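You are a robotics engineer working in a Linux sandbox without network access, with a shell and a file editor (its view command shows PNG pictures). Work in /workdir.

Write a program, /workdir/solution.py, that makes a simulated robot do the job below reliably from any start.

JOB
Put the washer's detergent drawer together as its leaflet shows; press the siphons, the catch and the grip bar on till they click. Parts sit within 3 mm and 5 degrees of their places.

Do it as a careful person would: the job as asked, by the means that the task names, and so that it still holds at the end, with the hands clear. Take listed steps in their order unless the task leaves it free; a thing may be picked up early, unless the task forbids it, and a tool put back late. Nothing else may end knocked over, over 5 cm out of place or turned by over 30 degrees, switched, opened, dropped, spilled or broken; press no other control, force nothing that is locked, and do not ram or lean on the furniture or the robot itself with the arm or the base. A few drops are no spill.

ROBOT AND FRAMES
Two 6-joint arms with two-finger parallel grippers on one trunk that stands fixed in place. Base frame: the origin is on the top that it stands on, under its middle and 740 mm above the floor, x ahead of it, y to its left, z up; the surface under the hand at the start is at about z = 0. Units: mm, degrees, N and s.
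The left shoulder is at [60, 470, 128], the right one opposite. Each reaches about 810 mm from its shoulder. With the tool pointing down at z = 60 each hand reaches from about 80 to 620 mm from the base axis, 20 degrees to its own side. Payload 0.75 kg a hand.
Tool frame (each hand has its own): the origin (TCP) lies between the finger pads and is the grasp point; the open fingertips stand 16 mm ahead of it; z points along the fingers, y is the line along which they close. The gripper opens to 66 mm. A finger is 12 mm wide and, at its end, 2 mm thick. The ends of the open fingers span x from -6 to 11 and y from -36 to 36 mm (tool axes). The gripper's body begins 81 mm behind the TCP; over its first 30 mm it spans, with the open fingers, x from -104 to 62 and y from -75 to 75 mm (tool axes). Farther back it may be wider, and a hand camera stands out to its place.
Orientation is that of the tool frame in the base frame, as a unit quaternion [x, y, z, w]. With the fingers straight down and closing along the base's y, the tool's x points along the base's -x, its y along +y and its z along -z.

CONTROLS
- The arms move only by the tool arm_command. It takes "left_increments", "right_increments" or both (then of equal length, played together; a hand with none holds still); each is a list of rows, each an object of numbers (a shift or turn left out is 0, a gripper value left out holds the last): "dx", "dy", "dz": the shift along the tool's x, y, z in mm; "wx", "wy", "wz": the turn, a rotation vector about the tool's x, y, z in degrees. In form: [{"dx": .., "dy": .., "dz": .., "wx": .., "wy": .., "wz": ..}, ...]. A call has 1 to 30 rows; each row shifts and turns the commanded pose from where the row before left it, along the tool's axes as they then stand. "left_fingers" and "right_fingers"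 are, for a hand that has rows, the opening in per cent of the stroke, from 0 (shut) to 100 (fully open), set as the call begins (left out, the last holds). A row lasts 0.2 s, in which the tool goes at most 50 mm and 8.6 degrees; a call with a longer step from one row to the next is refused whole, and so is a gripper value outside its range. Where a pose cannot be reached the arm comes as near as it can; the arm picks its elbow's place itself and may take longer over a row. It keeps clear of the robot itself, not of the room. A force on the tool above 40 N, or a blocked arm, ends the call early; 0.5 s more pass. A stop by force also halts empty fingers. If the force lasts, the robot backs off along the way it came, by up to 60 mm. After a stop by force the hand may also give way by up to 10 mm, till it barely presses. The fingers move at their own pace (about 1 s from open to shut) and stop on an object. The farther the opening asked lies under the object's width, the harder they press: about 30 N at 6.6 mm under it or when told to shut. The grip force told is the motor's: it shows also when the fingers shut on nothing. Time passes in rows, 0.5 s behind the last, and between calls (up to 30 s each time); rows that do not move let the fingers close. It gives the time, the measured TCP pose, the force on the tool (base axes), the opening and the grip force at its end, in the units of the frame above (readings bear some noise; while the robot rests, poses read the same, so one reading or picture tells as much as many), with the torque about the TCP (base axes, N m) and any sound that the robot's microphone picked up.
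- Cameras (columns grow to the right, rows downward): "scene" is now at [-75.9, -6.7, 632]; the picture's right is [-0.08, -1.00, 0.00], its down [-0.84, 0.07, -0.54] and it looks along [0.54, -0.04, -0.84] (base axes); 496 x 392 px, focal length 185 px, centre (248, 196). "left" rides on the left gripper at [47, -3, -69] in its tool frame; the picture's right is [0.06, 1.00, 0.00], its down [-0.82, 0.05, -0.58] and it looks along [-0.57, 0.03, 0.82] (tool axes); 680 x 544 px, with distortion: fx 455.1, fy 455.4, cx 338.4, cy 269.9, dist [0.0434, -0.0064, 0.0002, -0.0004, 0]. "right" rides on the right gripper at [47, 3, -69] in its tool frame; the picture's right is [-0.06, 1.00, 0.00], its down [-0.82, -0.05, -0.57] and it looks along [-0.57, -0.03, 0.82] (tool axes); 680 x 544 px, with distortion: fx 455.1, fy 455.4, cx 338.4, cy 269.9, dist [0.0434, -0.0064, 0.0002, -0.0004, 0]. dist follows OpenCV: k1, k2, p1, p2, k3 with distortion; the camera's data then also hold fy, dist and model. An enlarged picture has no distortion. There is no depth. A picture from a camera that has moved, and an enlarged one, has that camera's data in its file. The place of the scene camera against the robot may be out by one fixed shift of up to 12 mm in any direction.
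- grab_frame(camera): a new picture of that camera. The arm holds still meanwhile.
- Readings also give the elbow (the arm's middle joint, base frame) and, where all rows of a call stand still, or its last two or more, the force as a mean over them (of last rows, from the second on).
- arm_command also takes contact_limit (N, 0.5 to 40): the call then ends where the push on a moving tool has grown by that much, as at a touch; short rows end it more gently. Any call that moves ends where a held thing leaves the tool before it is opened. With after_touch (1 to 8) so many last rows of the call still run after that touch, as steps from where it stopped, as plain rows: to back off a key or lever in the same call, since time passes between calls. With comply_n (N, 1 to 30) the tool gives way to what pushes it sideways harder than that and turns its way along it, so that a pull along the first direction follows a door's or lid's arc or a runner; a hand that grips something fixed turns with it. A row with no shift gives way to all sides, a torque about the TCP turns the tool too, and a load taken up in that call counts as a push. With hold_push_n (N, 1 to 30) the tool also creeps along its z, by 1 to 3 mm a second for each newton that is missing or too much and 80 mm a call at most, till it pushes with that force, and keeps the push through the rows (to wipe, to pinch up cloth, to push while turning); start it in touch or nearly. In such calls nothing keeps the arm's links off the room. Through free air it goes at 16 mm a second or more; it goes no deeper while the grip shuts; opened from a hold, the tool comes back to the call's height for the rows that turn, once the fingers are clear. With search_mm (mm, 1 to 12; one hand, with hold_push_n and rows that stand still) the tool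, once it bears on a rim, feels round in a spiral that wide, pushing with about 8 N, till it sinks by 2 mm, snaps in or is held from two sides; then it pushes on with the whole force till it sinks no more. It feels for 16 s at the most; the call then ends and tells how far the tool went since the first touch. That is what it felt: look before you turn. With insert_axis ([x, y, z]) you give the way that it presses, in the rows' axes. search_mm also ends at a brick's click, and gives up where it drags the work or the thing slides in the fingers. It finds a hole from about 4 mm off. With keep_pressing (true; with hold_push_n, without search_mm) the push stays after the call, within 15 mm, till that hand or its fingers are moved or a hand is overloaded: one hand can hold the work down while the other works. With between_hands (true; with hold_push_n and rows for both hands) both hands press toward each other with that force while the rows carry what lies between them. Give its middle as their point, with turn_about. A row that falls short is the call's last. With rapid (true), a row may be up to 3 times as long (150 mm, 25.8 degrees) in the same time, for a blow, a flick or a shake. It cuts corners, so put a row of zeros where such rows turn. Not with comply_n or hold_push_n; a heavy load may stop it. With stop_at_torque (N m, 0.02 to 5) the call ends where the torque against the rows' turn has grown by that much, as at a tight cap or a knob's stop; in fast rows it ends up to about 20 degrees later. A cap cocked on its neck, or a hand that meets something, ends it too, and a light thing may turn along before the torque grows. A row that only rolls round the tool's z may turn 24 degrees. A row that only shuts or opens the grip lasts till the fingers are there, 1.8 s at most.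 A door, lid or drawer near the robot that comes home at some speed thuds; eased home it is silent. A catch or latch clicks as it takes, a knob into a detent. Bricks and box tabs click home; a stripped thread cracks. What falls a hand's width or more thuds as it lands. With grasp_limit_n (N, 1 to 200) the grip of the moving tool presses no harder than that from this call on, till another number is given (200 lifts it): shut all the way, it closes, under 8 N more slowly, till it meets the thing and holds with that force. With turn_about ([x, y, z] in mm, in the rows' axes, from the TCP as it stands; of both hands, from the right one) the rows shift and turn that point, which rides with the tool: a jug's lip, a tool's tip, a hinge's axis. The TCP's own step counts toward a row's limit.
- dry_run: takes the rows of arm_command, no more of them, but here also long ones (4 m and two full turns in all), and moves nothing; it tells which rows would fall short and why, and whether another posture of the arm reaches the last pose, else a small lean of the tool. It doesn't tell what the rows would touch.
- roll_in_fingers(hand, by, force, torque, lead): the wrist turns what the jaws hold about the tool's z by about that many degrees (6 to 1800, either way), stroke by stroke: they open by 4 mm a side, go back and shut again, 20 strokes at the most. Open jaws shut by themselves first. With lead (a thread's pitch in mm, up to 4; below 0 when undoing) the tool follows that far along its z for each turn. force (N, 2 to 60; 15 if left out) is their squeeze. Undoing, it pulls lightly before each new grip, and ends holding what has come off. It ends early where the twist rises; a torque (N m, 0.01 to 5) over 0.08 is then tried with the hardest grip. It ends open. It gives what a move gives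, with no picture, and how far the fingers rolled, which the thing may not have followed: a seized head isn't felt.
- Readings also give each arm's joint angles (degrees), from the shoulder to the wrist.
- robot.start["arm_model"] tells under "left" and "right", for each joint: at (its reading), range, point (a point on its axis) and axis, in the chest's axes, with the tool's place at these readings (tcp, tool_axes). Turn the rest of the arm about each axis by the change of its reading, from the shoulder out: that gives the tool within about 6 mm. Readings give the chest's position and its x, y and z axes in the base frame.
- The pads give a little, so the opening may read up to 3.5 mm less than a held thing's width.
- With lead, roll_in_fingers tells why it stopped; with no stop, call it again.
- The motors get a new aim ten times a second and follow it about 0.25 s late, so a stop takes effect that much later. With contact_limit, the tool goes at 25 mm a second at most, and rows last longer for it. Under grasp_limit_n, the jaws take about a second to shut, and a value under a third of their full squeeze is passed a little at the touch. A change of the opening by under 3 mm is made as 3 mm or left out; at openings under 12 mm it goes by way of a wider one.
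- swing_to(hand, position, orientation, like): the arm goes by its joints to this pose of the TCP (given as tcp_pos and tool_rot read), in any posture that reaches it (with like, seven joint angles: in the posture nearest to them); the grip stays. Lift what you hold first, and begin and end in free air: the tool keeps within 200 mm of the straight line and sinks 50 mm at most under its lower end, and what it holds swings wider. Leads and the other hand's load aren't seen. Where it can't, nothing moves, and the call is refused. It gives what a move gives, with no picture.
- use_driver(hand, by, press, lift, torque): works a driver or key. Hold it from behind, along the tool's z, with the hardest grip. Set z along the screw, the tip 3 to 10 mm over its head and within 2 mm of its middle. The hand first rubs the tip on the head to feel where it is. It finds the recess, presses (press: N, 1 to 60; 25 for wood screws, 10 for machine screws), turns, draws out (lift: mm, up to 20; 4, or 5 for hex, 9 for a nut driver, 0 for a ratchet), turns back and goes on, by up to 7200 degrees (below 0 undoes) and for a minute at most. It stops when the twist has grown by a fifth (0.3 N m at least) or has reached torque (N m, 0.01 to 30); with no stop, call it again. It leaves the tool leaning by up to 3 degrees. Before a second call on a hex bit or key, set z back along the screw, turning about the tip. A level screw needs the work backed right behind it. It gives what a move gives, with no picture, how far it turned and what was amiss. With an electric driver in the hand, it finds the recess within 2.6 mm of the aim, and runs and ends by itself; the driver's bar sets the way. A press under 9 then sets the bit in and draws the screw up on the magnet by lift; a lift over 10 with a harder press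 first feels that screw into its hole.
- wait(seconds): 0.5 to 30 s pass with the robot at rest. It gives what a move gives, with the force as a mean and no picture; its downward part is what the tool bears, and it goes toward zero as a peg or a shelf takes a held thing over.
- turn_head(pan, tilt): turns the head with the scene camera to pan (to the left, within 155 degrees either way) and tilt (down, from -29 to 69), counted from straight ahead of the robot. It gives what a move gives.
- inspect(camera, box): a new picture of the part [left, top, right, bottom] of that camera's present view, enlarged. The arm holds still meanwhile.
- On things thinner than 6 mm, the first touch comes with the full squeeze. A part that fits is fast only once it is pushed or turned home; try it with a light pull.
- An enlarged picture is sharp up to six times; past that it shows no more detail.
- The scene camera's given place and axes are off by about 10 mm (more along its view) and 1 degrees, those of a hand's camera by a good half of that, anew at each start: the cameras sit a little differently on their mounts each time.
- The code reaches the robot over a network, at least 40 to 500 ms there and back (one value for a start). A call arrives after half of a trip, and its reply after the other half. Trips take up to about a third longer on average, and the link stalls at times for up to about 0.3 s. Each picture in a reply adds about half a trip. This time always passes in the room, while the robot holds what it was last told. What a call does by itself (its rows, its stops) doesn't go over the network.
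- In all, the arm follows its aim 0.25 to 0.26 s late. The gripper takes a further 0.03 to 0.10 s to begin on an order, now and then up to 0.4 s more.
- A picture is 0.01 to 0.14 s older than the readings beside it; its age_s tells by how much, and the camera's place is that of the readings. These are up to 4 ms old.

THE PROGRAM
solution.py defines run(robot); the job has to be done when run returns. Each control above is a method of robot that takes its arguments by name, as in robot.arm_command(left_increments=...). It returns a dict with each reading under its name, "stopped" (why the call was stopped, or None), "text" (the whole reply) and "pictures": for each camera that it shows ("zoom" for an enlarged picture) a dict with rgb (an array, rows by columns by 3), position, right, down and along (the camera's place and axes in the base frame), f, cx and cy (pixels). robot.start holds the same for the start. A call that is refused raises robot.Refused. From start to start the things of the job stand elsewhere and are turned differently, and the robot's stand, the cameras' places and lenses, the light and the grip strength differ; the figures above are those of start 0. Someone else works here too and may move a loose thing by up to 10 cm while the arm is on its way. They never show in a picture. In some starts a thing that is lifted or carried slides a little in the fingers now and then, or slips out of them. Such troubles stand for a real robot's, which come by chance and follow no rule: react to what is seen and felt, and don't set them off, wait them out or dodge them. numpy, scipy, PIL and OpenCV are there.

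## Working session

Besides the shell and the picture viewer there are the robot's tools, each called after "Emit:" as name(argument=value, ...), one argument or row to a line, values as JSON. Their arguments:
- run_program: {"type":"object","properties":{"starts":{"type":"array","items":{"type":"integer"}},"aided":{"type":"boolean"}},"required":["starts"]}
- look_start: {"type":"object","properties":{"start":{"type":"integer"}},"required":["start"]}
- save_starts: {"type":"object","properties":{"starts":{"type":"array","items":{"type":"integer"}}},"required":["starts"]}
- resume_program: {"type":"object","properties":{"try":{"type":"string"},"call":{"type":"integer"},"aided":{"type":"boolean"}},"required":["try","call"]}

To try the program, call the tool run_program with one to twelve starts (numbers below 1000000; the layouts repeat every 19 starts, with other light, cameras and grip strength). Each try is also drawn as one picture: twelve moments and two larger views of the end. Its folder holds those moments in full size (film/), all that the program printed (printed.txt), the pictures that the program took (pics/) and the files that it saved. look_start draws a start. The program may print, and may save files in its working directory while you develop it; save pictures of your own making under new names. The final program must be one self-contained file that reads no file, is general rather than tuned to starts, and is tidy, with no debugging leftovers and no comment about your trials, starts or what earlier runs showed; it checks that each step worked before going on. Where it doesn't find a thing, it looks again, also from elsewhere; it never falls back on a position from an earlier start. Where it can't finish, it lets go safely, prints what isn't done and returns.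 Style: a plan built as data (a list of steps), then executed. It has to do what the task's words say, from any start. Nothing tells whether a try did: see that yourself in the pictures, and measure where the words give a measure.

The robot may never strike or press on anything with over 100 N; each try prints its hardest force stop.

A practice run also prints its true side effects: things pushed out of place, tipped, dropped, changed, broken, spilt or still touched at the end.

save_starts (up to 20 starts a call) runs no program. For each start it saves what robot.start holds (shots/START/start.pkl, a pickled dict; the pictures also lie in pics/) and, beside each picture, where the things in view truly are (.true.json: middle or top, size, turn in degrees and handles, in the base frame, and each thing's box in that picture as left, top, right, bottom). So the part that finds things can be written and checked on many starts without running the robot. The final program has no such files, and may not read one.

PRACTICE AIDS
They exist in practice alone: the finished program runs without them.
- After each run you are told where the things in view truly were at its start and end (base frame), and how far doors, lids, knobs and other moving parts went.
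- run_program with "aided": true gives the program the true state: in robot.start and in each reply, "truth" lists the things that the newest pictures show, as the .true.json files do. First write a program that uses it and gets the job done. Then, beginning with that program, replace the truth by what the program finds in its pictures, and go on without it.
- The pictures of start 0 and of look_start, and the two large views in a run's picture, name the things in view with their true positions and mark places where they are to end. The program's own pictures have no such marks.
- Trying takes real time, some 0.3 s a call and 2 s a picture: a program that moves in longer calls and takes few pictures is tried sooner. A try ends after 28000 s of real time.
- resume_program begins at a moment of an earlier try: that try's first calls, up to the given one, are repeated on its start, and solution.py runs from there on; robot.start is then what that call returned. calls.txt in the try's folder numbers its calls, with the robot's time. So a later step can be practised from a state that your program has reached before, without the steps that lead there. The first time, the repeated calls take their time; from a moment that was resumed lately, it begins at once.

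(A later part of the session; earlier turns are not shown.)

```bash
cd /workdir && cat dev/d_arm.py dev/e_arm.py
```

```text
# ---------------------------------------------------------------- the robot's build

JOINT_LOW = np.array([-70.0, -60, 7, -170, 13, -170])
JOINT_HIGH = np.array([125.0, 66, 155, 170, 121, 170])
UPPER_ARM, FOREARM, HAND, CROOK = float(np.hypot(300, 60)), 300.0, 200.0, float(np.degrees(np.arctan2(60, 300)))
SIDES = {"left": -1, "right": 1}
TIP, PADS = np.array([3.0, 0.0, 16.0]), np.array([3.0, 0.0, 8.0])


def finger_corners(gap, side):
    """The eight corners of a finger in the tool frame: its tip first, then its root."""
    inner = gap / 2 + 0.15
    tip = [(x, y, z) for x, z in ((-1.95, 16.25), (7.95, 15.75)) for y in (inner, inner + 1.4)]
    root = [(x, y, -44) for x in (-22.1, 21.7) for y in (inner + 5.5, inner + 24.9)]
    return np.array(tip + root) * [1, side, 1]


def block(x, y, z):
    return np.array(list(itertools.product(x, y, z)), float)


def hand_pieces(gap):
    """The hand as convex pieces in the tool frame: the fingers, their roots, rail, motor, bracket, camera."""
    pieces = [finger_corners(gap, side) for side in (-1, 1)]
    pieces += [block((-25, 25), (side * (gap / 2 + 5.5), side * (gap / 2 + 27)), (-82, -44)) for side in (-1, 1)]
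    pieces += [block((-30, 30), (-75, 75), (-112, -81)), block((-32, 32), (-30, 30), (-225, -112))]
    for outline_, half in ((((-103, -90), (-118, -122), (-79, -140), (-30, -135), (-30, -112), (-62, -105)), 24),
                           (((52, -70), (63, -87), (49, -97), (30, -92), (38, -79)), 12)):
        pieces.append(np.array([(x, y, z) for x, z in outline_ for y in (-half, half)], float))
    return pieces


def shoulder(hand):
    return np.array([60.0, -470.0 * SIDES[hand], 128.0])


def links(hand, joints):
    """The tool's pose, and a point on each joint's axis and its direction."""
    side = SIDES[hand]
    base = rot_z(side * joints[0])
    forearm = base @ rot_y(joints[1] + joints[2])
    rolled = forearm @ rot_z(side * joints[3])
    tool = rolled @ rot_y(joints[4]) @ rot_z(side * joints[5])
    elbow = shoulder(hand) + UPPER_ARM * (base @ rot_y(joints[1] + CROOK))[:, 2]
    wrist = elbow + FOREARM * forearm[:, 2]
    points = np.array([shoulder(hand), shoulder(hand), elbow, wrist, wrist, wrist])
    axes = np.array([side * UP, base[:, 1], base[:, 1], side * forearm[:, 2], rolled[:, 1], side * tool[:, 2]])
    return frame(wrist + HAND * tool[:, 2], tool), points, axes


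def forward(hand, joints):
    return links(hand, joints)[0]


def jacobian(hand, joints, point=None):
    """Shift of a point on the tool (mm) and turn (degrees) for a degree of each joint."""
    pose, points, axes = links(hand, joints)
    point = pose[:3, 3] if point is None else point
    return np.r_[np.radians(np.cross(axes, point - points)).T, axes.T]


def inverse(hand, poses):
    """For a pose or an array of them: the joint angles with the elbow up, and the reach left to spare."""
    side = SIDES[hand]
    x, y, z = np.moveaxis(poses[..., :3, 3] - HAND * poses[..., :3, 2] - shoulder(hand), -1, 0)
    span = np.sqrt(x ** 2 + y ** 2 + z ** 2)
    spare, span = UPPER_ARM + FOREARM - span, np.clip(span, 20, UPPER_ARM + FOREARM - 0.01)
    heading, lean = np.arctan2(y, x), np.arctan2(np.hypot(x, y), z)
    upper = lean - np.arccos((UPPER_ARM ** 2 + span ** 2 - FOREARM ** 2) / (2 * UPPER_ARM * span))
    lower = lean + np.arccos((FOREARM ** 2 + span ** 2 - UPPER_ARM ** 2) / (2 * FOREARM * span))
    east, north, up = np.moveaxis(poses[..., :3, :3], (-2, -1), (0, 1))
    out, across = np.cos(heading) * east + np.sin(heading) * north, np.cos(heading) * north - np.sin(heading) * east
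    under, along = np.cos(lower) * out - np.sin(lower) * up, np.sin(lower) * out + np.cos(lower) * up
    joints = [side * heading, upper, lower - upper, side * np.arctan2(across[2], under[2]),
              np.arccos(np.clip(along[2], -1, 1)), side * np.arctan2(along[1], -along[0])]
    return np.degrees(np.stack(joints, -1)) + [0, -CROOK, CROOK, 0, 0, 0], spare


def tool_pose(reply, hand):
    return frame(reply[hand + "_tcp_pos"], Rotation.from_quat(reply[hand + "_tool_rot"]).as_matrix())


def camera_pose(picture):
    left, _, right = np.linalg.svd(np.stack([picture["right"], picture["down"], picture["along"]], 1))
    return frame(picture["position"], left @ right)


def finger_outline(gap):
    """The edges of both fingers that stand out in the hand's own camera."""
    fingers = [finger_corners(gap, side) for side in SIGNS]
    edges = [line(corners[a], corners[b]) for corners in fingers for a, b in ((0, 4), (0, 2), (3, 7))]
    return Shape([box(1, 1, (-300, -299))], marks=edges)


def find_mount(pictures, told, gap):
    """The camera's true pose in the tool frame, from the dark fingers in pictures with different
    backgrounds, and how well the pictures bear it out."""
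    mean = np.mean([picture["rgb"] for picture in pictures], 0, np.float32)
    mean /= mean.mean()
    light = ramp(mean.max(2), 0.6, 0.9)
    fingers, view = Thing("fingers", finger_outline(gap), pose=np.eye(4)), View(pictures[0], told, [], 1)
    points, tangents = (np.concatenate(part)[::2] for part in zip(*fingers.shape.marks))
    outward = points - [finger_corners(gap, side).mean(0) for side in np.sign(points[:, 1])]
    normals = view.normals(fingers.pose, np.stack([points, tangents, outward], 1))[1]
    shifts = block(*(np.arange(-span, span + 1, 1.5) for span in (21, 21, 36))) @ told[:3, :3].T
    pixels, soft = view.project(points - shifts[:, None])[0], cv2.blur(light, (13, 13))
    inside, outside = (soft[tuple(np.clip(pixels + 7 * side * normals, 0, view.size - 1).astype(int).T[::-1])].T
                       for side in SIGNS)
    shown = view.inside(pixels, 8)
    pose = shifted(told, shifts[(((outside - inside) * shown).sum(1) / (shown.sum(1) + 10)).argmax()])
    for rgb, reaches in ((150 * cv2.merge([light] * 3), (14, 10, 8)), (110 * mean, (8, 6, 4, 3))):
        view = View(dict(pictures[0], rgb=rgb), pose, [], 1)
        score, pose = fit([(view, fingers)], {view: (told, doubt(8, 0.5))}, [], reaches).score(view), view.pose
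    return pose, score


# ---------------------------------------------------------------- moving an arm

STROKE = 66.0
ROW_KEYS = ("dx", "dy", "dz", "wx", "wy", "wz")
DEAD_BAND = np.array([0.11, 0.85, 0.32, 0.08, 0.14, 0.08])
SAG = np.array([0.0, -1.15, -0.35, 0.0, 0.0, 0.0])
STICKINESS = np.array([0.3, 7.0, 1.2, 0.3, 0.3, 0.1])
STIFFNESS = np.array([1.4, 4.6, 4.3, 0.9, 1.6, 0.35])  # N m a degree
PUSHES = (9, 16, 22, 27, 31, 35, 39)
# How far an arm may differ from its readings: the joints' zeros, the stand's place, the hand's seat.
BUILD_DOUBT = np.r_[1.5, 1.5, 1, 3, 2, 3, 20, 20, 4, 0.7, 0.7, 3, 1.5, 1.5, 1.5, 0.6, 0.6, 0.6]
ARM_SCATTER = doubt(0.9, 0.16)


class Setback(Exception):
    """Something didn't go as planned; the step is taken up afresh."""


@cache
def hand_cloud(gap):
    """Points over the hand in the tool frame, dense at the fingertips, and the radius each stands for."""
    weights = np.array([(a, b, 40 - a - b) for a in range(41) for b in range(41 - a)]) / 40
    points = np.concatenate([(weights @ piece[ConvexHull(piece).simplices]).reshape(-1, 3)
                             for piece in hand_pieces(gap)])
    size = np.select([points[:, 2] > 0, points[:, 2] > -44], [2.0, 4.5], 14.0)
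    keep = np.unique(np.c_[np.floor(points / size[:, None]), size], axis=0, return_index=True)[1]
    return points[keep], 0.6 * (size[keep] - 1.5)


def between_pads(hold, like):
    """A part's pose in the tool frame, slid and swivelled between the pads to be as near as can be to another."""
    return nudged(hold, twist_between(hold, like, PADS) * [1, 0, 1, 0, 1, 0], PADS)


class Arm:
    """One arm. It learns from its camera how its true pose differs from its readings. What it holds, its load,
    has the pose `hold` in the true tool frame, and `grip` in the tool frame as the joints tell it."""

    def __init__(self, robot, hand):
        self.robot, self.hand, self.mate = robot, hand, None
        self.lens = robot.start["pictures"][hand]
        self.told_mount = inv(tool_pose(robot.start, hand)) @ camera_pose(self.lens)
        self.mount, self.stand, self.balance = self.told_mount, np.eye(4), np.ones(3)
        self.errors, self.covariance, self.fixes = np.zeros(18), np.diag(BUILD_DOUBT ** 2), []
        self.load = self.hold = self.grip = self.held_gap = None
        self.clicked = False
        self.read(robot.start)
        self.aim, self.lag = self.joints, SAG
        self.home = inverse(hand, frame([260, -420 * SIDES[hand], 260], rot_y(180)))[0]

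    def read(self, reply):
        self.joints = np.delete(np.array(reply[self.hand + "_joint angles"], float), 2)
        self.joints = self.joints_at(tool_pose(reply, self.hand))
        self.gap, self.force = float(reply[self.hand + "_finger_gap"]), reply[self.hand + "_wrist_force"]
        self.clicked |= any(word in str(reply.get("heard")) for word in ("snap", "click"))
        if self.load:
            self.load.pose = self.tool() @ self.grip

    def note_grip(self, view):
        """Takes in the load's pose, as measured along with this view of the arm's own camera."""
        self.hold = between_pads(self.hold, self.mount @ inv(view.pose) @ self.load.pose)
        self.grip = inv(self.tool()) @ self.load.pose

    def joints_at(self, told):
        """The joint angles, near the present ones, at which the tool reads this pose."""
        joints = self.joints
        for _ in range(2):
            rates = jacobian(self.hand, joints)
            miss = twist_between(forward(self.hand, joints), told)
            joints = joints + np.linalg.solve(rates.T @ rates + 1e-3 * np.eye(6), rates.T @ miss)
        return joints

    def build(self, errors):
        """The stand's pose in the world, the joints' zeros and the tool's pose on the wrist."""
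        return nudged(self.stand, errors[6:12]), errors[:6], frame(errors[12:15], rot(errors[15:]))

    def tool(self, joints=None, errors=None):
        stand, zeros, seat = self.build(self.errors if errors is None else errors)
        return stand @ forward(self.hand, (self.joints if joints is None else joints) + zeros) @ seat

    def reach(self, poses, spare):
        """The joint angles for an array of tool poses, and which of these the arm can take with ease."""
        stand, zeros, seat = self.build(self.errors)
        joints, left = inverse(self.hand, inv(stand) @ poses @ inv(seat))
        joints = joints - zeros
        return joints, ((joints > JOINT_LOW) & (joints < JOINT_HIGH)).all(-1) & (left >= spare)

    def solve(self, pose, spare=15):
        joints, able = self.reach(pose, spare)
        return joints if able else None

    def cloud(self, joints, gap):
        """World points over the hand and the links, and the radius each stands for."""
        stand, zeros, _ = self.build(self.errors)
        points, radii = hand_cloud(round(gap))
        root, elbow, wrist = links(self.hand, joints + zeros)[1][1:4]
        bones = np.r_[np.linspace(0.4 * root + 0.6 * elbow, elbow, 6), np.linspace(elbow, wrist, 14)]
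        return np.r_[apply(self.tool(joints), points), apply(stand, bones)], np.r_[radii, [48] * len(bones)]

    def hulls(self, joints):
        """The hand, the upper arm and the forearm as convex pieces in the world."""
        stand, zeros, _ = self.build(self.errors)
        bones = apply(stand, links(self.hand, joints + zeros)[1][1:4])
        cube = block(*[(-32, 32)] * 3)
        return [apply(self.tool(joints), piece) for piece in hand_pieces(self.gap)] + [
            np.r_[start + cube, end + cube] for start, end in zip(bones, bones[1:])]

    def sensitivity(self, joints):
        """How the camera's pose changes with each of the errors."""
        camera = self.tool(joints) @ self.mount
        return np.stack([twist_between(camera, self.tool(joints, self.errors + step) @ self.mount) / 0.1
                         for step in 0.1 * np.eye(18)], 1)

    def camera_doubt(self, joints):
        rates = self.sensitivity(joints)
        return rates @ self.covariance @ rates.T + ARM_SCATTER

    def learn(self, joints, camera, covariance):
        """Takes in that the camera was seen to stand there, and refits the errors to all such fixes."""
        self.fixes.append((joints, camera, np.linalg.inv(covariance + ARM_SCATTER), self.sensitivity(joints)))
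        for _ in range(3):
            matrix = np.diag(BUILD_DOUBT ** -2)
            vector = -matrix @ self.errors
            for joints, camera, weight, rates in self.fixes:
                miss = twist_between(self.tool(joints) @ self.mount, camera)
                weight = weight / (1 + miss @ weight @ miss / 30) if len(self.fixes) > 2 else weight
                matrix = matrix + rates.T @ weight @ rates
                vector = vector + rates.T @ weight @ miss
            self.errors = self.errors + np.linalg.solve(matrix, vector)
        self.covariance = np.linalg.inv(matrix)

    def send(self, aims, **options):
        """Commands these joint angles, one to a row. Returns why the arm didn't get there, or None."""
        rows = []
        while len(rows) < len(aims):
            step = inv(forward(self.hand, ([self.aim] + aims)[len(rows)])) @ forward(self.hand, aims[len(rows)])
            if norm(step[:3, 3]) > 48 or norm(rotvec(step)) > 8.3:
                aims.insert(len(rows), (([self.aim] + aims)[len(rows)] + aims[len(rows)]) / 2)
            else:
                rows.append(dict(zip(ROW_KEYS, map(float, [*step[:3, 3], *rotvec(step)]))))
        for first in range(0, len(rows), 30):
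            reply = self.robot.arm_command(**{self.hand + "_increments": rows[first:first + 30]}, **options)
            for arm in (self, self.mate):
                arm.read(reply)
            self.aim = aims[first:first + 30][-1]
            if reply["stopped"] or "out of reach" in reply["text"] or np.abs(self.aim - self.joints).max() > 12:
                self.resume()
                return reply["stopped"] or "short of its aim"
        return None

    def play(self, aims):
        trouble = self.send(aims + aims[-1:] * min(2, -len(aims) % 30))
        if self.load and self.gap < 0.4 * self.held_gap:
            part, self.load = self.load, None
            raise Setback(f"the {part.name} has slipped out of the fingers")
        if trouble:
            raise Setback(f"the {self.hand} arm was {trouble}")

    def follow(self, path, trust=0.45):
        """Goes along a path of joint angles, aiming far enough ahead to overcome the joints' friction."""
        aims, slack, last = [], np.zeros(6), self.joints
        for joints in path:
            slack, last = np.clip(slack + (joints - last) / 0.3, -1, 1), joints
            aims.append(joints + self.lag + DEAD_BAND * slack)
        self.play(aims)
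        self.lag = np.clip(self.lag + trust * np.clip(path[-1] - self.joints, -1.5, 1.5), SAG - 2.5, SAG + 2.5)

    def travel(self, goal):
        """Goes straight by its joints, gently at both ends."""
        start = self.joints
        poses = [forward(self.hand, joints) for joints in np.linspace(start, goal, 7)]
        steps = np.array([twist_between(*pair) for pair in zip(poses, poses[1:])])
        rows = np.maximum(np.linalg.norm(steps[:, :3], axis=1) / 30, np.linalg.norm(steps[:, 3:], axis=1) / 5.3).sum()
        rows *= 1.3 if self.load else 1.0
        stops = np.linspace(start, goal, 2 + int(rows / 26))
        for first, last in zip(stops, stops[1:]):
            self.follow([first + share * (last - first) for share in eased(rows / (len(stops) - 1) + 1)], trust=0.3)

    def line(self, goal, pace):
        """The joint angles along a straight way of the tool, about `pace` mm to a row."""
        start = self.tool()
        twist = twist_between(start, goal)
        path = [self.solve(blend(start, goal, share), 2)
                for share in eased(max(norm(twist[:3]), 4 * norm(twist[3:])) / pace)]
        if any(joints is None for joints in path):
            raise Setback(f"the way is out of the {self.hand} arm's reach")
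        return path

    def glide(self, goal, pace=10.0, trust=0.3):
        self.follow(self.line(goal, pace), trust=trust)

    def fine_step(self, points, shifts):
        """The small change of the joints that shifts these points of the tool so, sparing the sticky joints."""
        stand, zeros, _ = self.build(self.errors)
        tool = self.tool()
        rates = [jacobian(self.hand, self.joints + zeros, point) for point in apply(inv(stand) @ tool, points)]
        rows = np.concatenate([stand[:3, :3] @ rate[:3] * [[1], [1], [0.6]] for rate in rates]) / np.sqrt(len(points))
        wanted = (shifts * np.array([1, 1, 0.6]) + 0 * points).ravel() / np.sqrt(len(points))
        matrix = rows.T @ rows + 0.2 * rates[0][3:].T @ rates[0][3:] + np.diag(STICKINESS ** 2)
        return np.linalg.solve(matrix, rows.T @ wanted)

    def settle(self, goal, points, across=0.8, down=2.0, tries=4):
        """Corrects the pose in free air till these points of the tool are that near their places."""
        for _ in range(tries):
            miss = apply(goal, points) - apply(self.tool(), points)
            aside, turn = np.linalg.norm(miss[:, :2], axis=1).max(), norm(rotvec(inv(goal) @ self.tool()))
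            if aside > 3 or np.abs(miss[:, 2]).max() > 4 or turn > 1.2:
                self.glide(goal)
            elif aside > across or np.abs(miss[:, 2]).max() > down:
                self.follow([self.joints + self.fine_step(points, miss)])
            else:
                break

    def wiggle(self, aside, onward, points, sway):
        """Moves the aim by one small motion of the tool at once and by another one evenly, while these
        points of the tool sway by the given x and y, a pair to a row."""
        tool = self.tool()
        here, start, end = self.reach(np.array([tool, aside @ tool, onward @ aside @ tool]), 0)[0]
        sway = sway @ np.array([self.fine_step(points, shift) for shift in (X, Y)])
        self.play([self.aim + (start - here) * min(1, row / 3) + (end - start) * row / len(sway) + step
                   for row, step in enumerate(sway, 1)])

    def press(self, point):
        """Aims ever farther past a point of the tool, so that the soft joints press it straight down,
        till there is a click; then lets up."""
        start, last = self.aim, 0
        per_newton = -np.degrees(jacobian(self.hand, self.joints, apply(inv(self.stand), point))[2]) / 1000 / STIFFNESS
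        for push in PUSHES:
            heard = self.clicked
            if self.send([start + per_newton * force for force in np.linspace(last, push, 5)[[1, 2, 3, 4, 4, 4]]]):
                return
            note("push", n=push, force=self.force, at=self.load.middle, gap=self.gap)
            last = push
            if heard or self.clicked and push > 20 or norm(self.force) > 36:
                break
        self.play([start + per_newton * force for force in np.linspace(last, 0, 7)])

    def relax(self):
        """Takes the aim back to where the arm stands, so that it neither presses nor springs."""
        self.follow([self.joints], 0)

    def resume(self):
        """Gives the arm an absolute aim where it stands, so that further steps start from a known pose."""
        self.aim, aim = self.joints, self.joints + self.lag
        pose = forward(self.hand, aim)
        with suppress(self.robot.Refused):
            self.read(self.robot.swing_to(
                hand=self.hand, position=pose[:3, 3].tolist(), like=np.insert(aim, 2, 0).tolist(),
                orientation=Rotation.from_matrix(pose[:3, :3]).as_quat().tolist()))
            self.aim = aim

    def set_gap(self, gap, rows=6):
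        self.send([self.aim] * rows, **{self.hand + "_fingers": float(np.clip(100 * gap / STROKE, 0, 100))})


def eased(count):
    """Shares of a way, from row to row, with a gentle start and end."""
    shares = np.linspace(0, 1, int(np.ceil(max(count, 0.5))) + 1)[1:]
    return shares ** 2 * (3 - 2 * shares)


def swaying(radius, rows, turns=(3.1, 4.2)):
    """Shifts along x and y, from row to row, that sweep a small square and die down."""
    row = np.arange(1, rows + 1)[:, None]
    return radius * np.minimum(np.minimum(row / 2, (rows - row) / 3), 1) * np.sin(2 * np.pi * row * turns / 26)
```

```bash
cd /workdir && cat dev/f_parts.py dev/h_grasp.py
```

```text
# ---------------------------------------------------------------- the parts and how to find them

# A grasp with this penalty or more is too weak to fit a part by; it only serves to set the part down anew.
REGRASP_ONLY = 5.0
# How far a fitted part may be off its seat, and the thickness of the walls, whose two edges look alike.
PLAY, WALL = doubt((0.7, 0.5, 0.2), (0.4, 0.4, 0.6)), 3.0


@dataclass(eq=False)
class Part(Thing):
    """A part to be fitted. `ups` are the directions in it that can point up while it rests, `stands` those
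    with which it may be set down, `turns` the turns about its z that leave it alike, and `grasps` the
    ways to hold it: the tool's pose in it, the width held and a penalty."""
    ups: list = field(default_factory=list)
    stands: list = field(default_factory=list)
    turns: tuple = (0, 180)
    grasps: list = field(default_factory=list)
    tried: list = field(default_factory=list)
    sightings: list = field(default_factory=list)
    score: float = 0.0
    last_seen: tuple = (0, 0, 0)
    on_body: np.ndarray = None
    clicked: bool = False

    def lose(self):
        self.pose, self.score, self.sightings = None, 0.0, []


def pinches(point, closing, width, leans, aheads=(6,), penalty=0.0, unleaned=-UP):
    """Grasps round a point that lies `ahead` of the TCP, the fingers leaning about the closing axis."""
    grasps = []
    for lean, flip, ahead in itertools.product(leans, SIGNS, aheads):
        along = rot(closing * lean) @ unleaned
        axes = np.stack([np.cross(closing * flip, along), closing * flip, along], 1)
        grasps.append((frame(point - axes @ [TIP[0], 0, ahead], axes), width, penalty + 0.25 * (ahead - aheads[0])))
    return grasps


def leaning(angle):
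    return rot_y(angle) @ UP


def make_parts():
    gentle, steep = range(-40, 41, 10), range(-60, 61, 10)
    parts = [Part("long divider", long_divider_shape(), "grey", ups=[UP, X, -X], turns=(0,),
                  grasps=pinches([0, 0, 38], X, 3, gentle))]
    for name, colour in (("liquid flap", "yellow"), ("short divider", "grey")):
        parts.append(Part(name, plate_shape(), colour, ups=[UP, Y],
                          grasps=pinches([0, 0, 52], Y, 3, steep) + pinches([0, 0, 56], X, 24, steep, (10,), 4)))
    for use, colour, length in (("softener", "blue", 80), ("bleach", "green", 60)):
        parts.append(Part(use + " cup", cup_shape(length), colour, ups=[UP, X, -UP], stands=[UP, X],
                          grasps=pinches([0, length / 2 - 1.5, 51], Y, 3, steep)))
        parts.append(Part(use + " siphon", siphon_shape(), colour, ups=[leaning(80), leaning(110), UP, -UP],
                          stands=[leaning(80)], turns=tuple(range(0, 360, 15)),
                          grasps=pinches([0, 0, 46], Y, 16, range(0, 101, 10), (10, 13))
                          + pinches([0, 0, 22], Y, 17, range(70, 181, 22), (9,), 1)))
    parts.append(Part("release catch", catch_shape(), "orange", ups=[X, Y, UP, -UP], stands=[X, Y, UP],
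                      grasps=pinches([0, 0, 18.6], Y, 32, range(0, 101, 10), (8, 11, 14, 17))
                      + pinches([0, 0, 18.6], X, 18, range(0, 101, 10), (8, 11), 0.5)
                      + pinches([0, 0, 16], Y, 32, range(120, 181, 15), (10, 13), 1)
                      + pinches([0, 0, 6], Y, 23, range(90, 181, 15), (11, 14), 1)
                      + pinches([0, 0, 12], UP, 24, range(0, 151, 30), (11, 14, 17), 1.5, X)))
    grasps, face_up = pinches([0, 0, 60], Y, 14, gentle, (10, 12)), unit(Y - 0.19 * UP)
    for side in SIGNS:
        grasps += pinches([47.25 * side, -13.7, 33], X, 9.5, (45, 60, 75, 90), (11, 13), REGRASP_ONLY)
        for way in SIGNS:
            grasps += pinches([30 * side, -1.2 * way, 72.5], X, 6, way * np.array([40, 50, 62, 75]), (13,), REGRASP_ONLY + 1)
    parts.append(Part("front panel", panel_shape(), "white", ups=[UP, -Y, face_up, Y], stands=[UP, -Y, face_up],
                      turns=(0,), grasps=grasps))
    parts.append(Part("grip bar", bar_shape(), "brown", ups=[UP], stands=[UP], grasps=[
        grasp for x in (0, -14, 14, -28, 28) for grasp in pinches([x, 0, 9.5], Y, 16, gentle, (10, 12, 14), abs(x) / 4.5)]))
    return {part.name: part for part in parts}


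def ground_height(points):
    x, y = points[..., 0], points[..., 1]
    on_board = (x > BOARD_X[0]) & (x < BOARD_X[1]) & (y > BOARD_Y[0]) & (y < BOARD_Y[1])
    on_mat = (np.abs(x) < 85) & (y > -150) & (y < 175)
    return np.where(on_mat, MAT_TOP, np.where(on_board, BOARD_TOP, 0.0))


def resting(shape, up, yaw, spot):
    """The pose of a shape that rests with that direction up and its middle over a spot, tilted if one
    end of it lies on the board's edge."""
    tip = unit(np.cross(up, UP)) if abs(up[2]) < 0.99 else X
    axes = rot_z(yaw) @ rot(tip * angle_between(up, UP))
    point = np.r_[spot[:2], 0] - axes @ shape.middle
    point[2] = ground_height(np.asarray(spot)) - (shape.corners @ axes[2]).min()
    points = apply(frame(point, axes), shape.skin(6))
    depths = ground_height(points) - points[:, 2]
    if depths.max() < 3:
        return frame(point, axes)
    inward = -np.sign(spot[1]) * Y if BOARD_X[0] < spot[0] < BOARD_X[1] else -np.sign(spot[0]) * X
    pivot = min(points[points[:, 2] < points[:, 2].min() + 1], key=lambda foot: foot @ inward)
    slope = min(0.3, (depths / np.maximum((points - pivot) @ inward, 1)).max())
    return nudged(frame(point, axes), np.r_[0, 0, 0, np.degrees(slope) * np.cross(inward, UP)], pivot)


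def colour_masks(view, part, known):
    """Where the picture shows the part's colour, and where it can't tell whether the part is there."""
    blind = view.robot_mask() | view.off_table
    for thing in known:
        if thing is not part and thing.colour in ("any", *(GREYS if part.colour in GREYS else [part.colour])):
            blind |= cv2.dilate(view.silhouette(thing.shape, thing.pose), np.ones((7, 7)))
    mask = (view.tint(part.colour) > 0.5).astype(np.uint8) & (1 - blind)
    return cv2.morphologyEx(mask, cv2.MORPH_OPEN, np.ones((3, 3))), blind


def overlap(view, part, mask, blind):
    """How well the part's silhouette agrees with the patch of its colour, from 0 to 1."""
    own = view.silhouette(part.shape, part.pose)
    whole = own.sum() + 1.0
    around = cv2.dilate(own, np.ones((2 + int(np.sqrt(whole) / 2),) * 2))
    return (own & mask).sum() / max(((own | around & mask) & (1 - blind)).sum(), 0.6 * whole)


def explained(view, part, known):
    """The share of the edges seen inside the part's silhouette that it or a rack accounts for."""
    inner = cv2.erode(view.silhouette(part.shape, part.pose) & (1 - view.robot_mask()), np.ones((7, 7)))
    drawn = np.zeros_like(inner)
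    for thing in [part] + [thing for thing in known if thing.name == "board" and part.name in RACKS]:
        pixels = view.project(apply(thing.pose, view.samples(thing, known, 2, 4000)[:, 0]))[0].round().astype(int)
        drawn[np.clip(pixels[:, 1], 0, view.size[1] - 1), np.clip(pixels[:, 0], 0, view.size[0] - 1)] = 1
    seen, slack = view.contrast * inner, 0.02 * inner.sum() + 1
    return ((seen * cv2.dilate(drawn, np.ones((5, 5)))).sum() + slack) / (seen.sum() + slack)


def guesses(view, part, mask, blind):
    """Resting poses whose silhouettes match a patch of the part's colour, the best first."""
    found, stride = [], 6 if part.shape.radius > 70 else 10
    _, _, stats, centres = cv2.connectedComponentsWithStats(mask)
    for (left, top, width, height, area), centre in zip(stats[1:], centres[1:]):
        spot = view.ground(centre, 25)
        size = view.f * part.shape.radius / norm(spot - view.middle)
        if area < 0.12 * size ** 2 or not all(low < value < high for value, (low, high) in zip(spot, WORK_AREA)):
            continue
        scale, half = 30 / size, 42
        corner = np.array([left, top]) - 1.7 * size
        cut = (int((width + 3.4 * size) * scale), int((height + 3.4 * size) * scale))
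        shrink = np.c_[np.eye(2) * scale, (0.5 - corner) * scale - 0.5]
        seen, clear = (cv2.warpAffine(layer.astype(np.float32), shrink, cut) for layer in (mask, 1 - blind))
        for rank, up in enumerate(part.ups):
            for yaw in range(0, 180 if abs(up[2]) > 0.99 and len(part.turns) > 1 else 360, stride):
                level = apply(resting(part.shape, up, yaw, spot), part.shape.middle)[2]
                pose = resting(part.shape, up, yaw, view.ground(centre, level))
                own = view.silhouette(part.shape, pose, scale, centre - half / scale, (2 * half, 2 * half))
                band = cv2.dilate(own, np.ones((11, 11))) - own
                both, shown, beside = (cv2.matchTemplate(layer, template.astype(np.float32), cv2.TM_CCORR)
                                       for layer, template in ((seen, own), (clear, own), (seen, band)))
                score = both / (np.maximum(shown, 0.7 * own.sum()) + beside + 1)
                cell = np.unravel_index(score.argmax(), score.shape)
                pixel = corner + (np.array(cell[::-1]) + half) / scale
                found.append((score[cell], rank, resting(part.shape, up, yaw, view.ground(pixel, level))))
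    return sorted(found, key=lambda guess: 0.02 * guess[1] - guess[0])


def alike(part, first, second, shift, turn):
    """Whether two poses of a part differ by no more than that, its symmetry allowed for."""
    near = norm(apply(first, part.shape.middle) - apply(second, part.shape.middle)) <= shift
    return near and norm(rotvec(inv(first) @ nearest_twin(part, second, first))) <= turn


def nearest_twin(part, pose, like):
    """Of the poses in which the part looks the same as in this one, the one nearest to another."""
    if len(part.turns) > 2:
        spin = np.cross(like[:3, 2], pose[:3, 2])
        return frame(pose[:3, 3], rot(unit(spin) * angle_between(like[:3, 2], pose[:3, 2])) @ like[:3, :3])
    twins = [pose @ frame(axes=rot_z(turn)) for turn in part.turns]
    return max(twins, key=lambda twin: np.trace(twin[:3, :3].T @ like[:3, :3]))


def refine(views, part, known, covariance, reach=5.0):
    """Fits a part to pictures from up to `reach` mm off. The last picture's camera is the one trusted."""
    priors = {part: (part.pose, covariance), **{view: (view.pose, ARM_SCATTER) for view in views[:-1]}}
    reach = np.clip(reach * views[-1].f / norm(part.middle - views[-1].middle), 6, 20)
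    result = fit([(view, part) for view in views], priors, known, (reach, 0.7 * reach, 0.5 * reach, 5, 4, 3, 2.5))
    for view in views[:-1]:
        view.pose = priors[view][0]
    return result


def best_fit(views, part, known, starts, prior, hops=()):
    """Fits a part to pictures from each of these poses, and then from the best find shifted by each hop.
    Leaves it in the best pose and returns its score."""
    best = 0.0, starts[0]
    for start, hop in [(start, None) for start in starts] + [(None, hop) for hop in hops]:
        part.pose = start if hop is None else shifted(best[1], hop)
        result = fit([(view, part) for view in views], {part: prior}, known, (10, 8, 6, 4, 3, 2.5))
        best = max(best, (result.score(part), part.pose), key=lambda entry: entry[0])
    score, part.pose = best
    return score


def fit_seated(views, part, known, seat):
    """Fits a part that is taken to sit in this seat, within its play, and returns its score."""
    return best_fit(views, part, known, [shifted(seat, x * seat[:3, 0]) for x in (0, -1.2, 1.2)], (seat, PLAY))


def judge(views, part, known, masks):
    """Fits a loose part to pictures, from where it is taken to be, and tells how well they bear it out.
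    In the drawer, which hides much of it, only its edges count."""
    result = refine(views, part, known, doubt((8, 8, 3), (5, 5, 12)))
    edges = min(result.score(view) for view in views)
    body = next(thing for thing in known if thing.name == "drawer body")
    if body.shape.bounds.distance(apply(inv(body.pose), [part.middle]))[0] < 30:
        return edges + 0.06
    patches = np.array([overlap(view, part, *masks[view]) for view in views])
    details = np.array([explained(view, part, known) for view in views]) if len(part.ups) > 1 else patches
    return (0.4 * patches + 0.2 * details).max() + 0.4 * edges


def search(views, part, known, expected=False):
    """Looks for a loose part in the last of these pictures, and where it is expected, and checks each
    find against all of them. Returns the best score and pose."""
    masks = {view: colour_masks(view, part, known) for view in views}
    before, best, tried = part.pose, (0.0, None), []
    for likeness, rank, pose in [(1, 0, before)] * expected + guesses(views[-1], part, *masks[views[-1]]):
        if len(tried) == 10 or likeness < max(0.45, 0.8 * best[0]):
            break
        if expected and best[0] > 0.5 and not alike(part, pose, before, 40, 180):
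            continue
        if not any(alike(part, pose, other, 6, 22) for other in tried):
            tried.append(pose)
            part.pose = pose
            score = judge(views, part, known, masks) - 0.005 * rank
            best = max(best, (score, part.pose), key=lambda entry: entry[0])
    part.pose = before
    return best


# ---------------------------------------------------------------- choosing grasps

STANDOFF, LIFT, RISE, REGRASP_COST = 60.0, 45.0, 28.0, 5.0
SPOTS = [(x, side * y) for x in (-120, -60, 0, 60) for y in (215, 280, 345, 490) for side in SIGNS]
SPOTS += [(-240, y) for y in range(-200, 201, 100)]


@dataclass
class Access:
    """How an arm takes or leaves a part: the part's pose, the tool's pose in it, the fingers' opening,
    how cramped the hand is there, whether the pose is the part's seat, and how often it was tried."""
    arm: Arm
    pose: np.ndarray
    grasp: np.ndarray
    width: float
    opening: float = 0.0
    tightness: float = np.inf
    final: bool = False
    tries: int = 0

    @property
    def tool(self):
        return self.pose @ self.grasp


def backed(tool, distance):
    return tool @ frame([0, 0, -distance])


def hand_room(tool, gap, things):
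    points, radii = hand_cloud(round(gap))
    return clearance(apply(tool, points), radii, things, 10.0)


def strain(arm, tools, rise):
    """How awkward each of these tool poses is for the arm; infinite if it can't come, stay and go."""
    joints, able = arm.reach(tools, 20)
    above, able_above = arm.reach(shifted(tools, rise * UP), 10)
    able &= able_above & arm.reach(backed(tools, STANDOFF), 10)[1]
    elbow = 0.5 * (joints[..., 2] + above[..., 2])
    cost = (2 * (1 + tools[..., 2, 2]) + 2.5 * ramp(elbow, 70, 35) + ramp(joints[..., 4], 35, 14)
            + ramp(abs(joints[..., 5]), 130, 170) + ramp(abs(joints[..., 3]), 60, 120))
    return np.where(able & (tools[..., 2, 2] < -0.45), cost, np.inf)


class Planner:
    """Finds a grasp that takes a part to its seat, or the first of a few with stops to regrasp between."""

    def __init__(self, bench, part, slack):
        """The fingertips may brush the ground as if it lay lower by `slack`."""
        self.bench, self.part, self.slack = bench, part, slack
        self.others = [thing for thing in bench.things if thing not in (part, bench.board)]
        self.others += [Thing("", thing.shape, pose=frame(-slack * UP)) for thing in (bench.board, bench.table)]
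        self.grasps, itself = [], [Thing("", part.shape, pose=np.eye(4))]
        for grasp, width, penalty in part.grasps:
            rooms = [hand_room(grasp @ frame(off), width + 1.5, itself) for off in ((0, 0, 0), (2, 0, 2), (-2, 0, 2))]
            if rooms[0] > -1:
                self.grasps.append((grasp, width, penalty + 1.2 * (min(rooms) < -1)))
        self.twins = np.array([frame(axes=rot_z(turn)) for turn in part.turns])
        self.poses, self.costs, self.checked = [], [], {}

    def add(self, pose, rise=LIFT):
        """Adds a pose of the part, with a hopeful cost for each arm, grasp and twin of the pose."""
        tools = pose @ self.twins @ np.array([grasp for grasp, _, _ in self.grasps])[:, None]
        corners = np.array([np.concatenate(hand_pieces(width + 9)) for _, width, _ in self.grasps])
        lowest = (tools[..., 2, :3] @ corners.transpose(0, 2, 1)).min(-1) + tools[..., 2, 3]
        penalty = np.array([[penalty] for _, _, penalty in self.grasps])
        usable = lowest > apply(pose, self.part.shape.corners)[:, 2].min() - 2 - self.slack
        penalty = np.where(usable & ((penalty < REGRASP_ONLY) | (len(self.poses) != 1)), penalty, np.inf)
        penalty += [[0.8 * sum(np.allclose(grasp, other) for other in self.part.tried)] for grasp, _, _ in self.grasps]
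        self.poses.append(pose)
        self.costs.append(np.concatenate([strain(arm, tools, rise) + penalty for arm in self.bench.arms]))

    def access(self, index, hold, twin):
        """The access with the widest opening that has room; its tightness is infinite if none has."""
        grasp, width, _ = self.grasps[hold % len(self.grasps)]
        arm = self.bench.arms[hold // len(self.grasps)]
        way = Access(arm, self.poses[index] @ self.twins[twin], grasp, width, final=index == 1)
        things, shut = self.others + [Thing("", self.part.shape, pose=way.pose)], hand_room(way.tool, width, self.others)
        for wider in (22, 14, 9) if shut > 0.9 else ():
            way.opening = min(max(width + wider, 13), STROKE)
            rooms = list(itertools.takewhile(lambda room: room > min(2, wider / 10), (
                hand_room(backed(way.tool, back), way.opening, things) for back in (0, 12, 30))))
            if len(rooms) == 3:
                spare = min(hand_room(backed(way.tool, STANDOFF), STROKE, things),
                            hand_room(shifted(way.tool, 20 * UP), width, self.others))
                if spare > 3:
                    way.tightness = (22 - wider) / 10 + 1.5 * ramp(min(shut, *rooms), 4, 1) + 2 * ramp(spare, 10, 3)
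                break
        return way

    def free(self, pose):
        """Whether the ground is level and clear all round the part in this pose."""
        points = apply(pose, self.part.shape.bounds.skin(10)) * [1, 1, 0]
        points = np.concatenate([points + 14 * side for side in (X, -X, Y, -Y)])
        ground = ground_height(points)
        return np.ptp(ground) == 0 and clearance(points + (ground[0] + 6.5) * UP, 0 * ground, self.others) > 4

    def stops(self):
        """Poses in which the part could be set down: near its way, and between the arms."""
        part, found = self.part, []
        near = sorted(SPOTS, key=lambda spot: sum(norm(spot - pose[:2, 3]) for pose in self.poses))
        for up in part.stands:
            for yaw in range(0, 180 if up[2] > 0.99 and len(part.turns) > 1 else 360, 30):
                for spots, count in ((near, 3), (sorted(SPOTS, key=lambda spot: abs(spot[1])), 1)):
                    found += itertools.islice(filter(self.free, (resting(part.shape, up, yaw, s) for s in spots)), count)
        return found

    def cheapest(self):
        """The cheapest chain of (pose, hold, twin) from the first pose to the second, as far as is known."""
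        costs = np.array([cost.min(1) for cost in self.costs])
        ahead = [costs[1]]
        for _ in range(2 * (len(costs) > 2)):
            ahead.append((costs + (costs + ahead[-1]).min(1, keepdims=True)).min(0) + REGRASP_COST)
        totals = [(costs[0] + later).min() for later in ahead]
        level, index, chain = int(np.argmin(totals)), 0, []
        for level in range(level, -1, -1):
            hold = int((costs[index] + ahead[level]).argmin())
            after = int((costs[:, hold] + (costs + ahead[level - 1]).min(1)).argmin()) if level else 1
            chain += [(place, hold, int(self.costs[place][hold].argmin())) for place in (index, after)]
            index = after
        return min(totals), chain

    def plan(self, seat, rise):
        """Returns the access to take the part by and the one to leave it by, or None."""
        self.add(self.part.pose)
        self.add(seat, rise)
        while True:
            total, chain = self.cheapest()
            unchecked = [link for link in chain if link not in self.checked]
            if total > 2 * REGRASP_COST and len(self.poses) == 2 and (stops := self.stops()):
                for stop in stops:
                    self.add(stop)
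            elif total == np.inf:
                return None
            elif unchecked:
                index, hold, twin = link = unchecked[0]
                self.checked[link] = self.access(*link)
                self.costs[index][hold, twin] += self.checked[link].tightness
            else:
                return self.checked[chain[0]], self.checked[chain[1]]


def choose_grasp(bench, part, seat, rise):
    for slack in (0, 2.5, 5):
        if ways := Planner(bench, part, slack).plan(seat, rise):
            return ways
    raise Setback(f"no grasp takes the {part.name} to its place")
```

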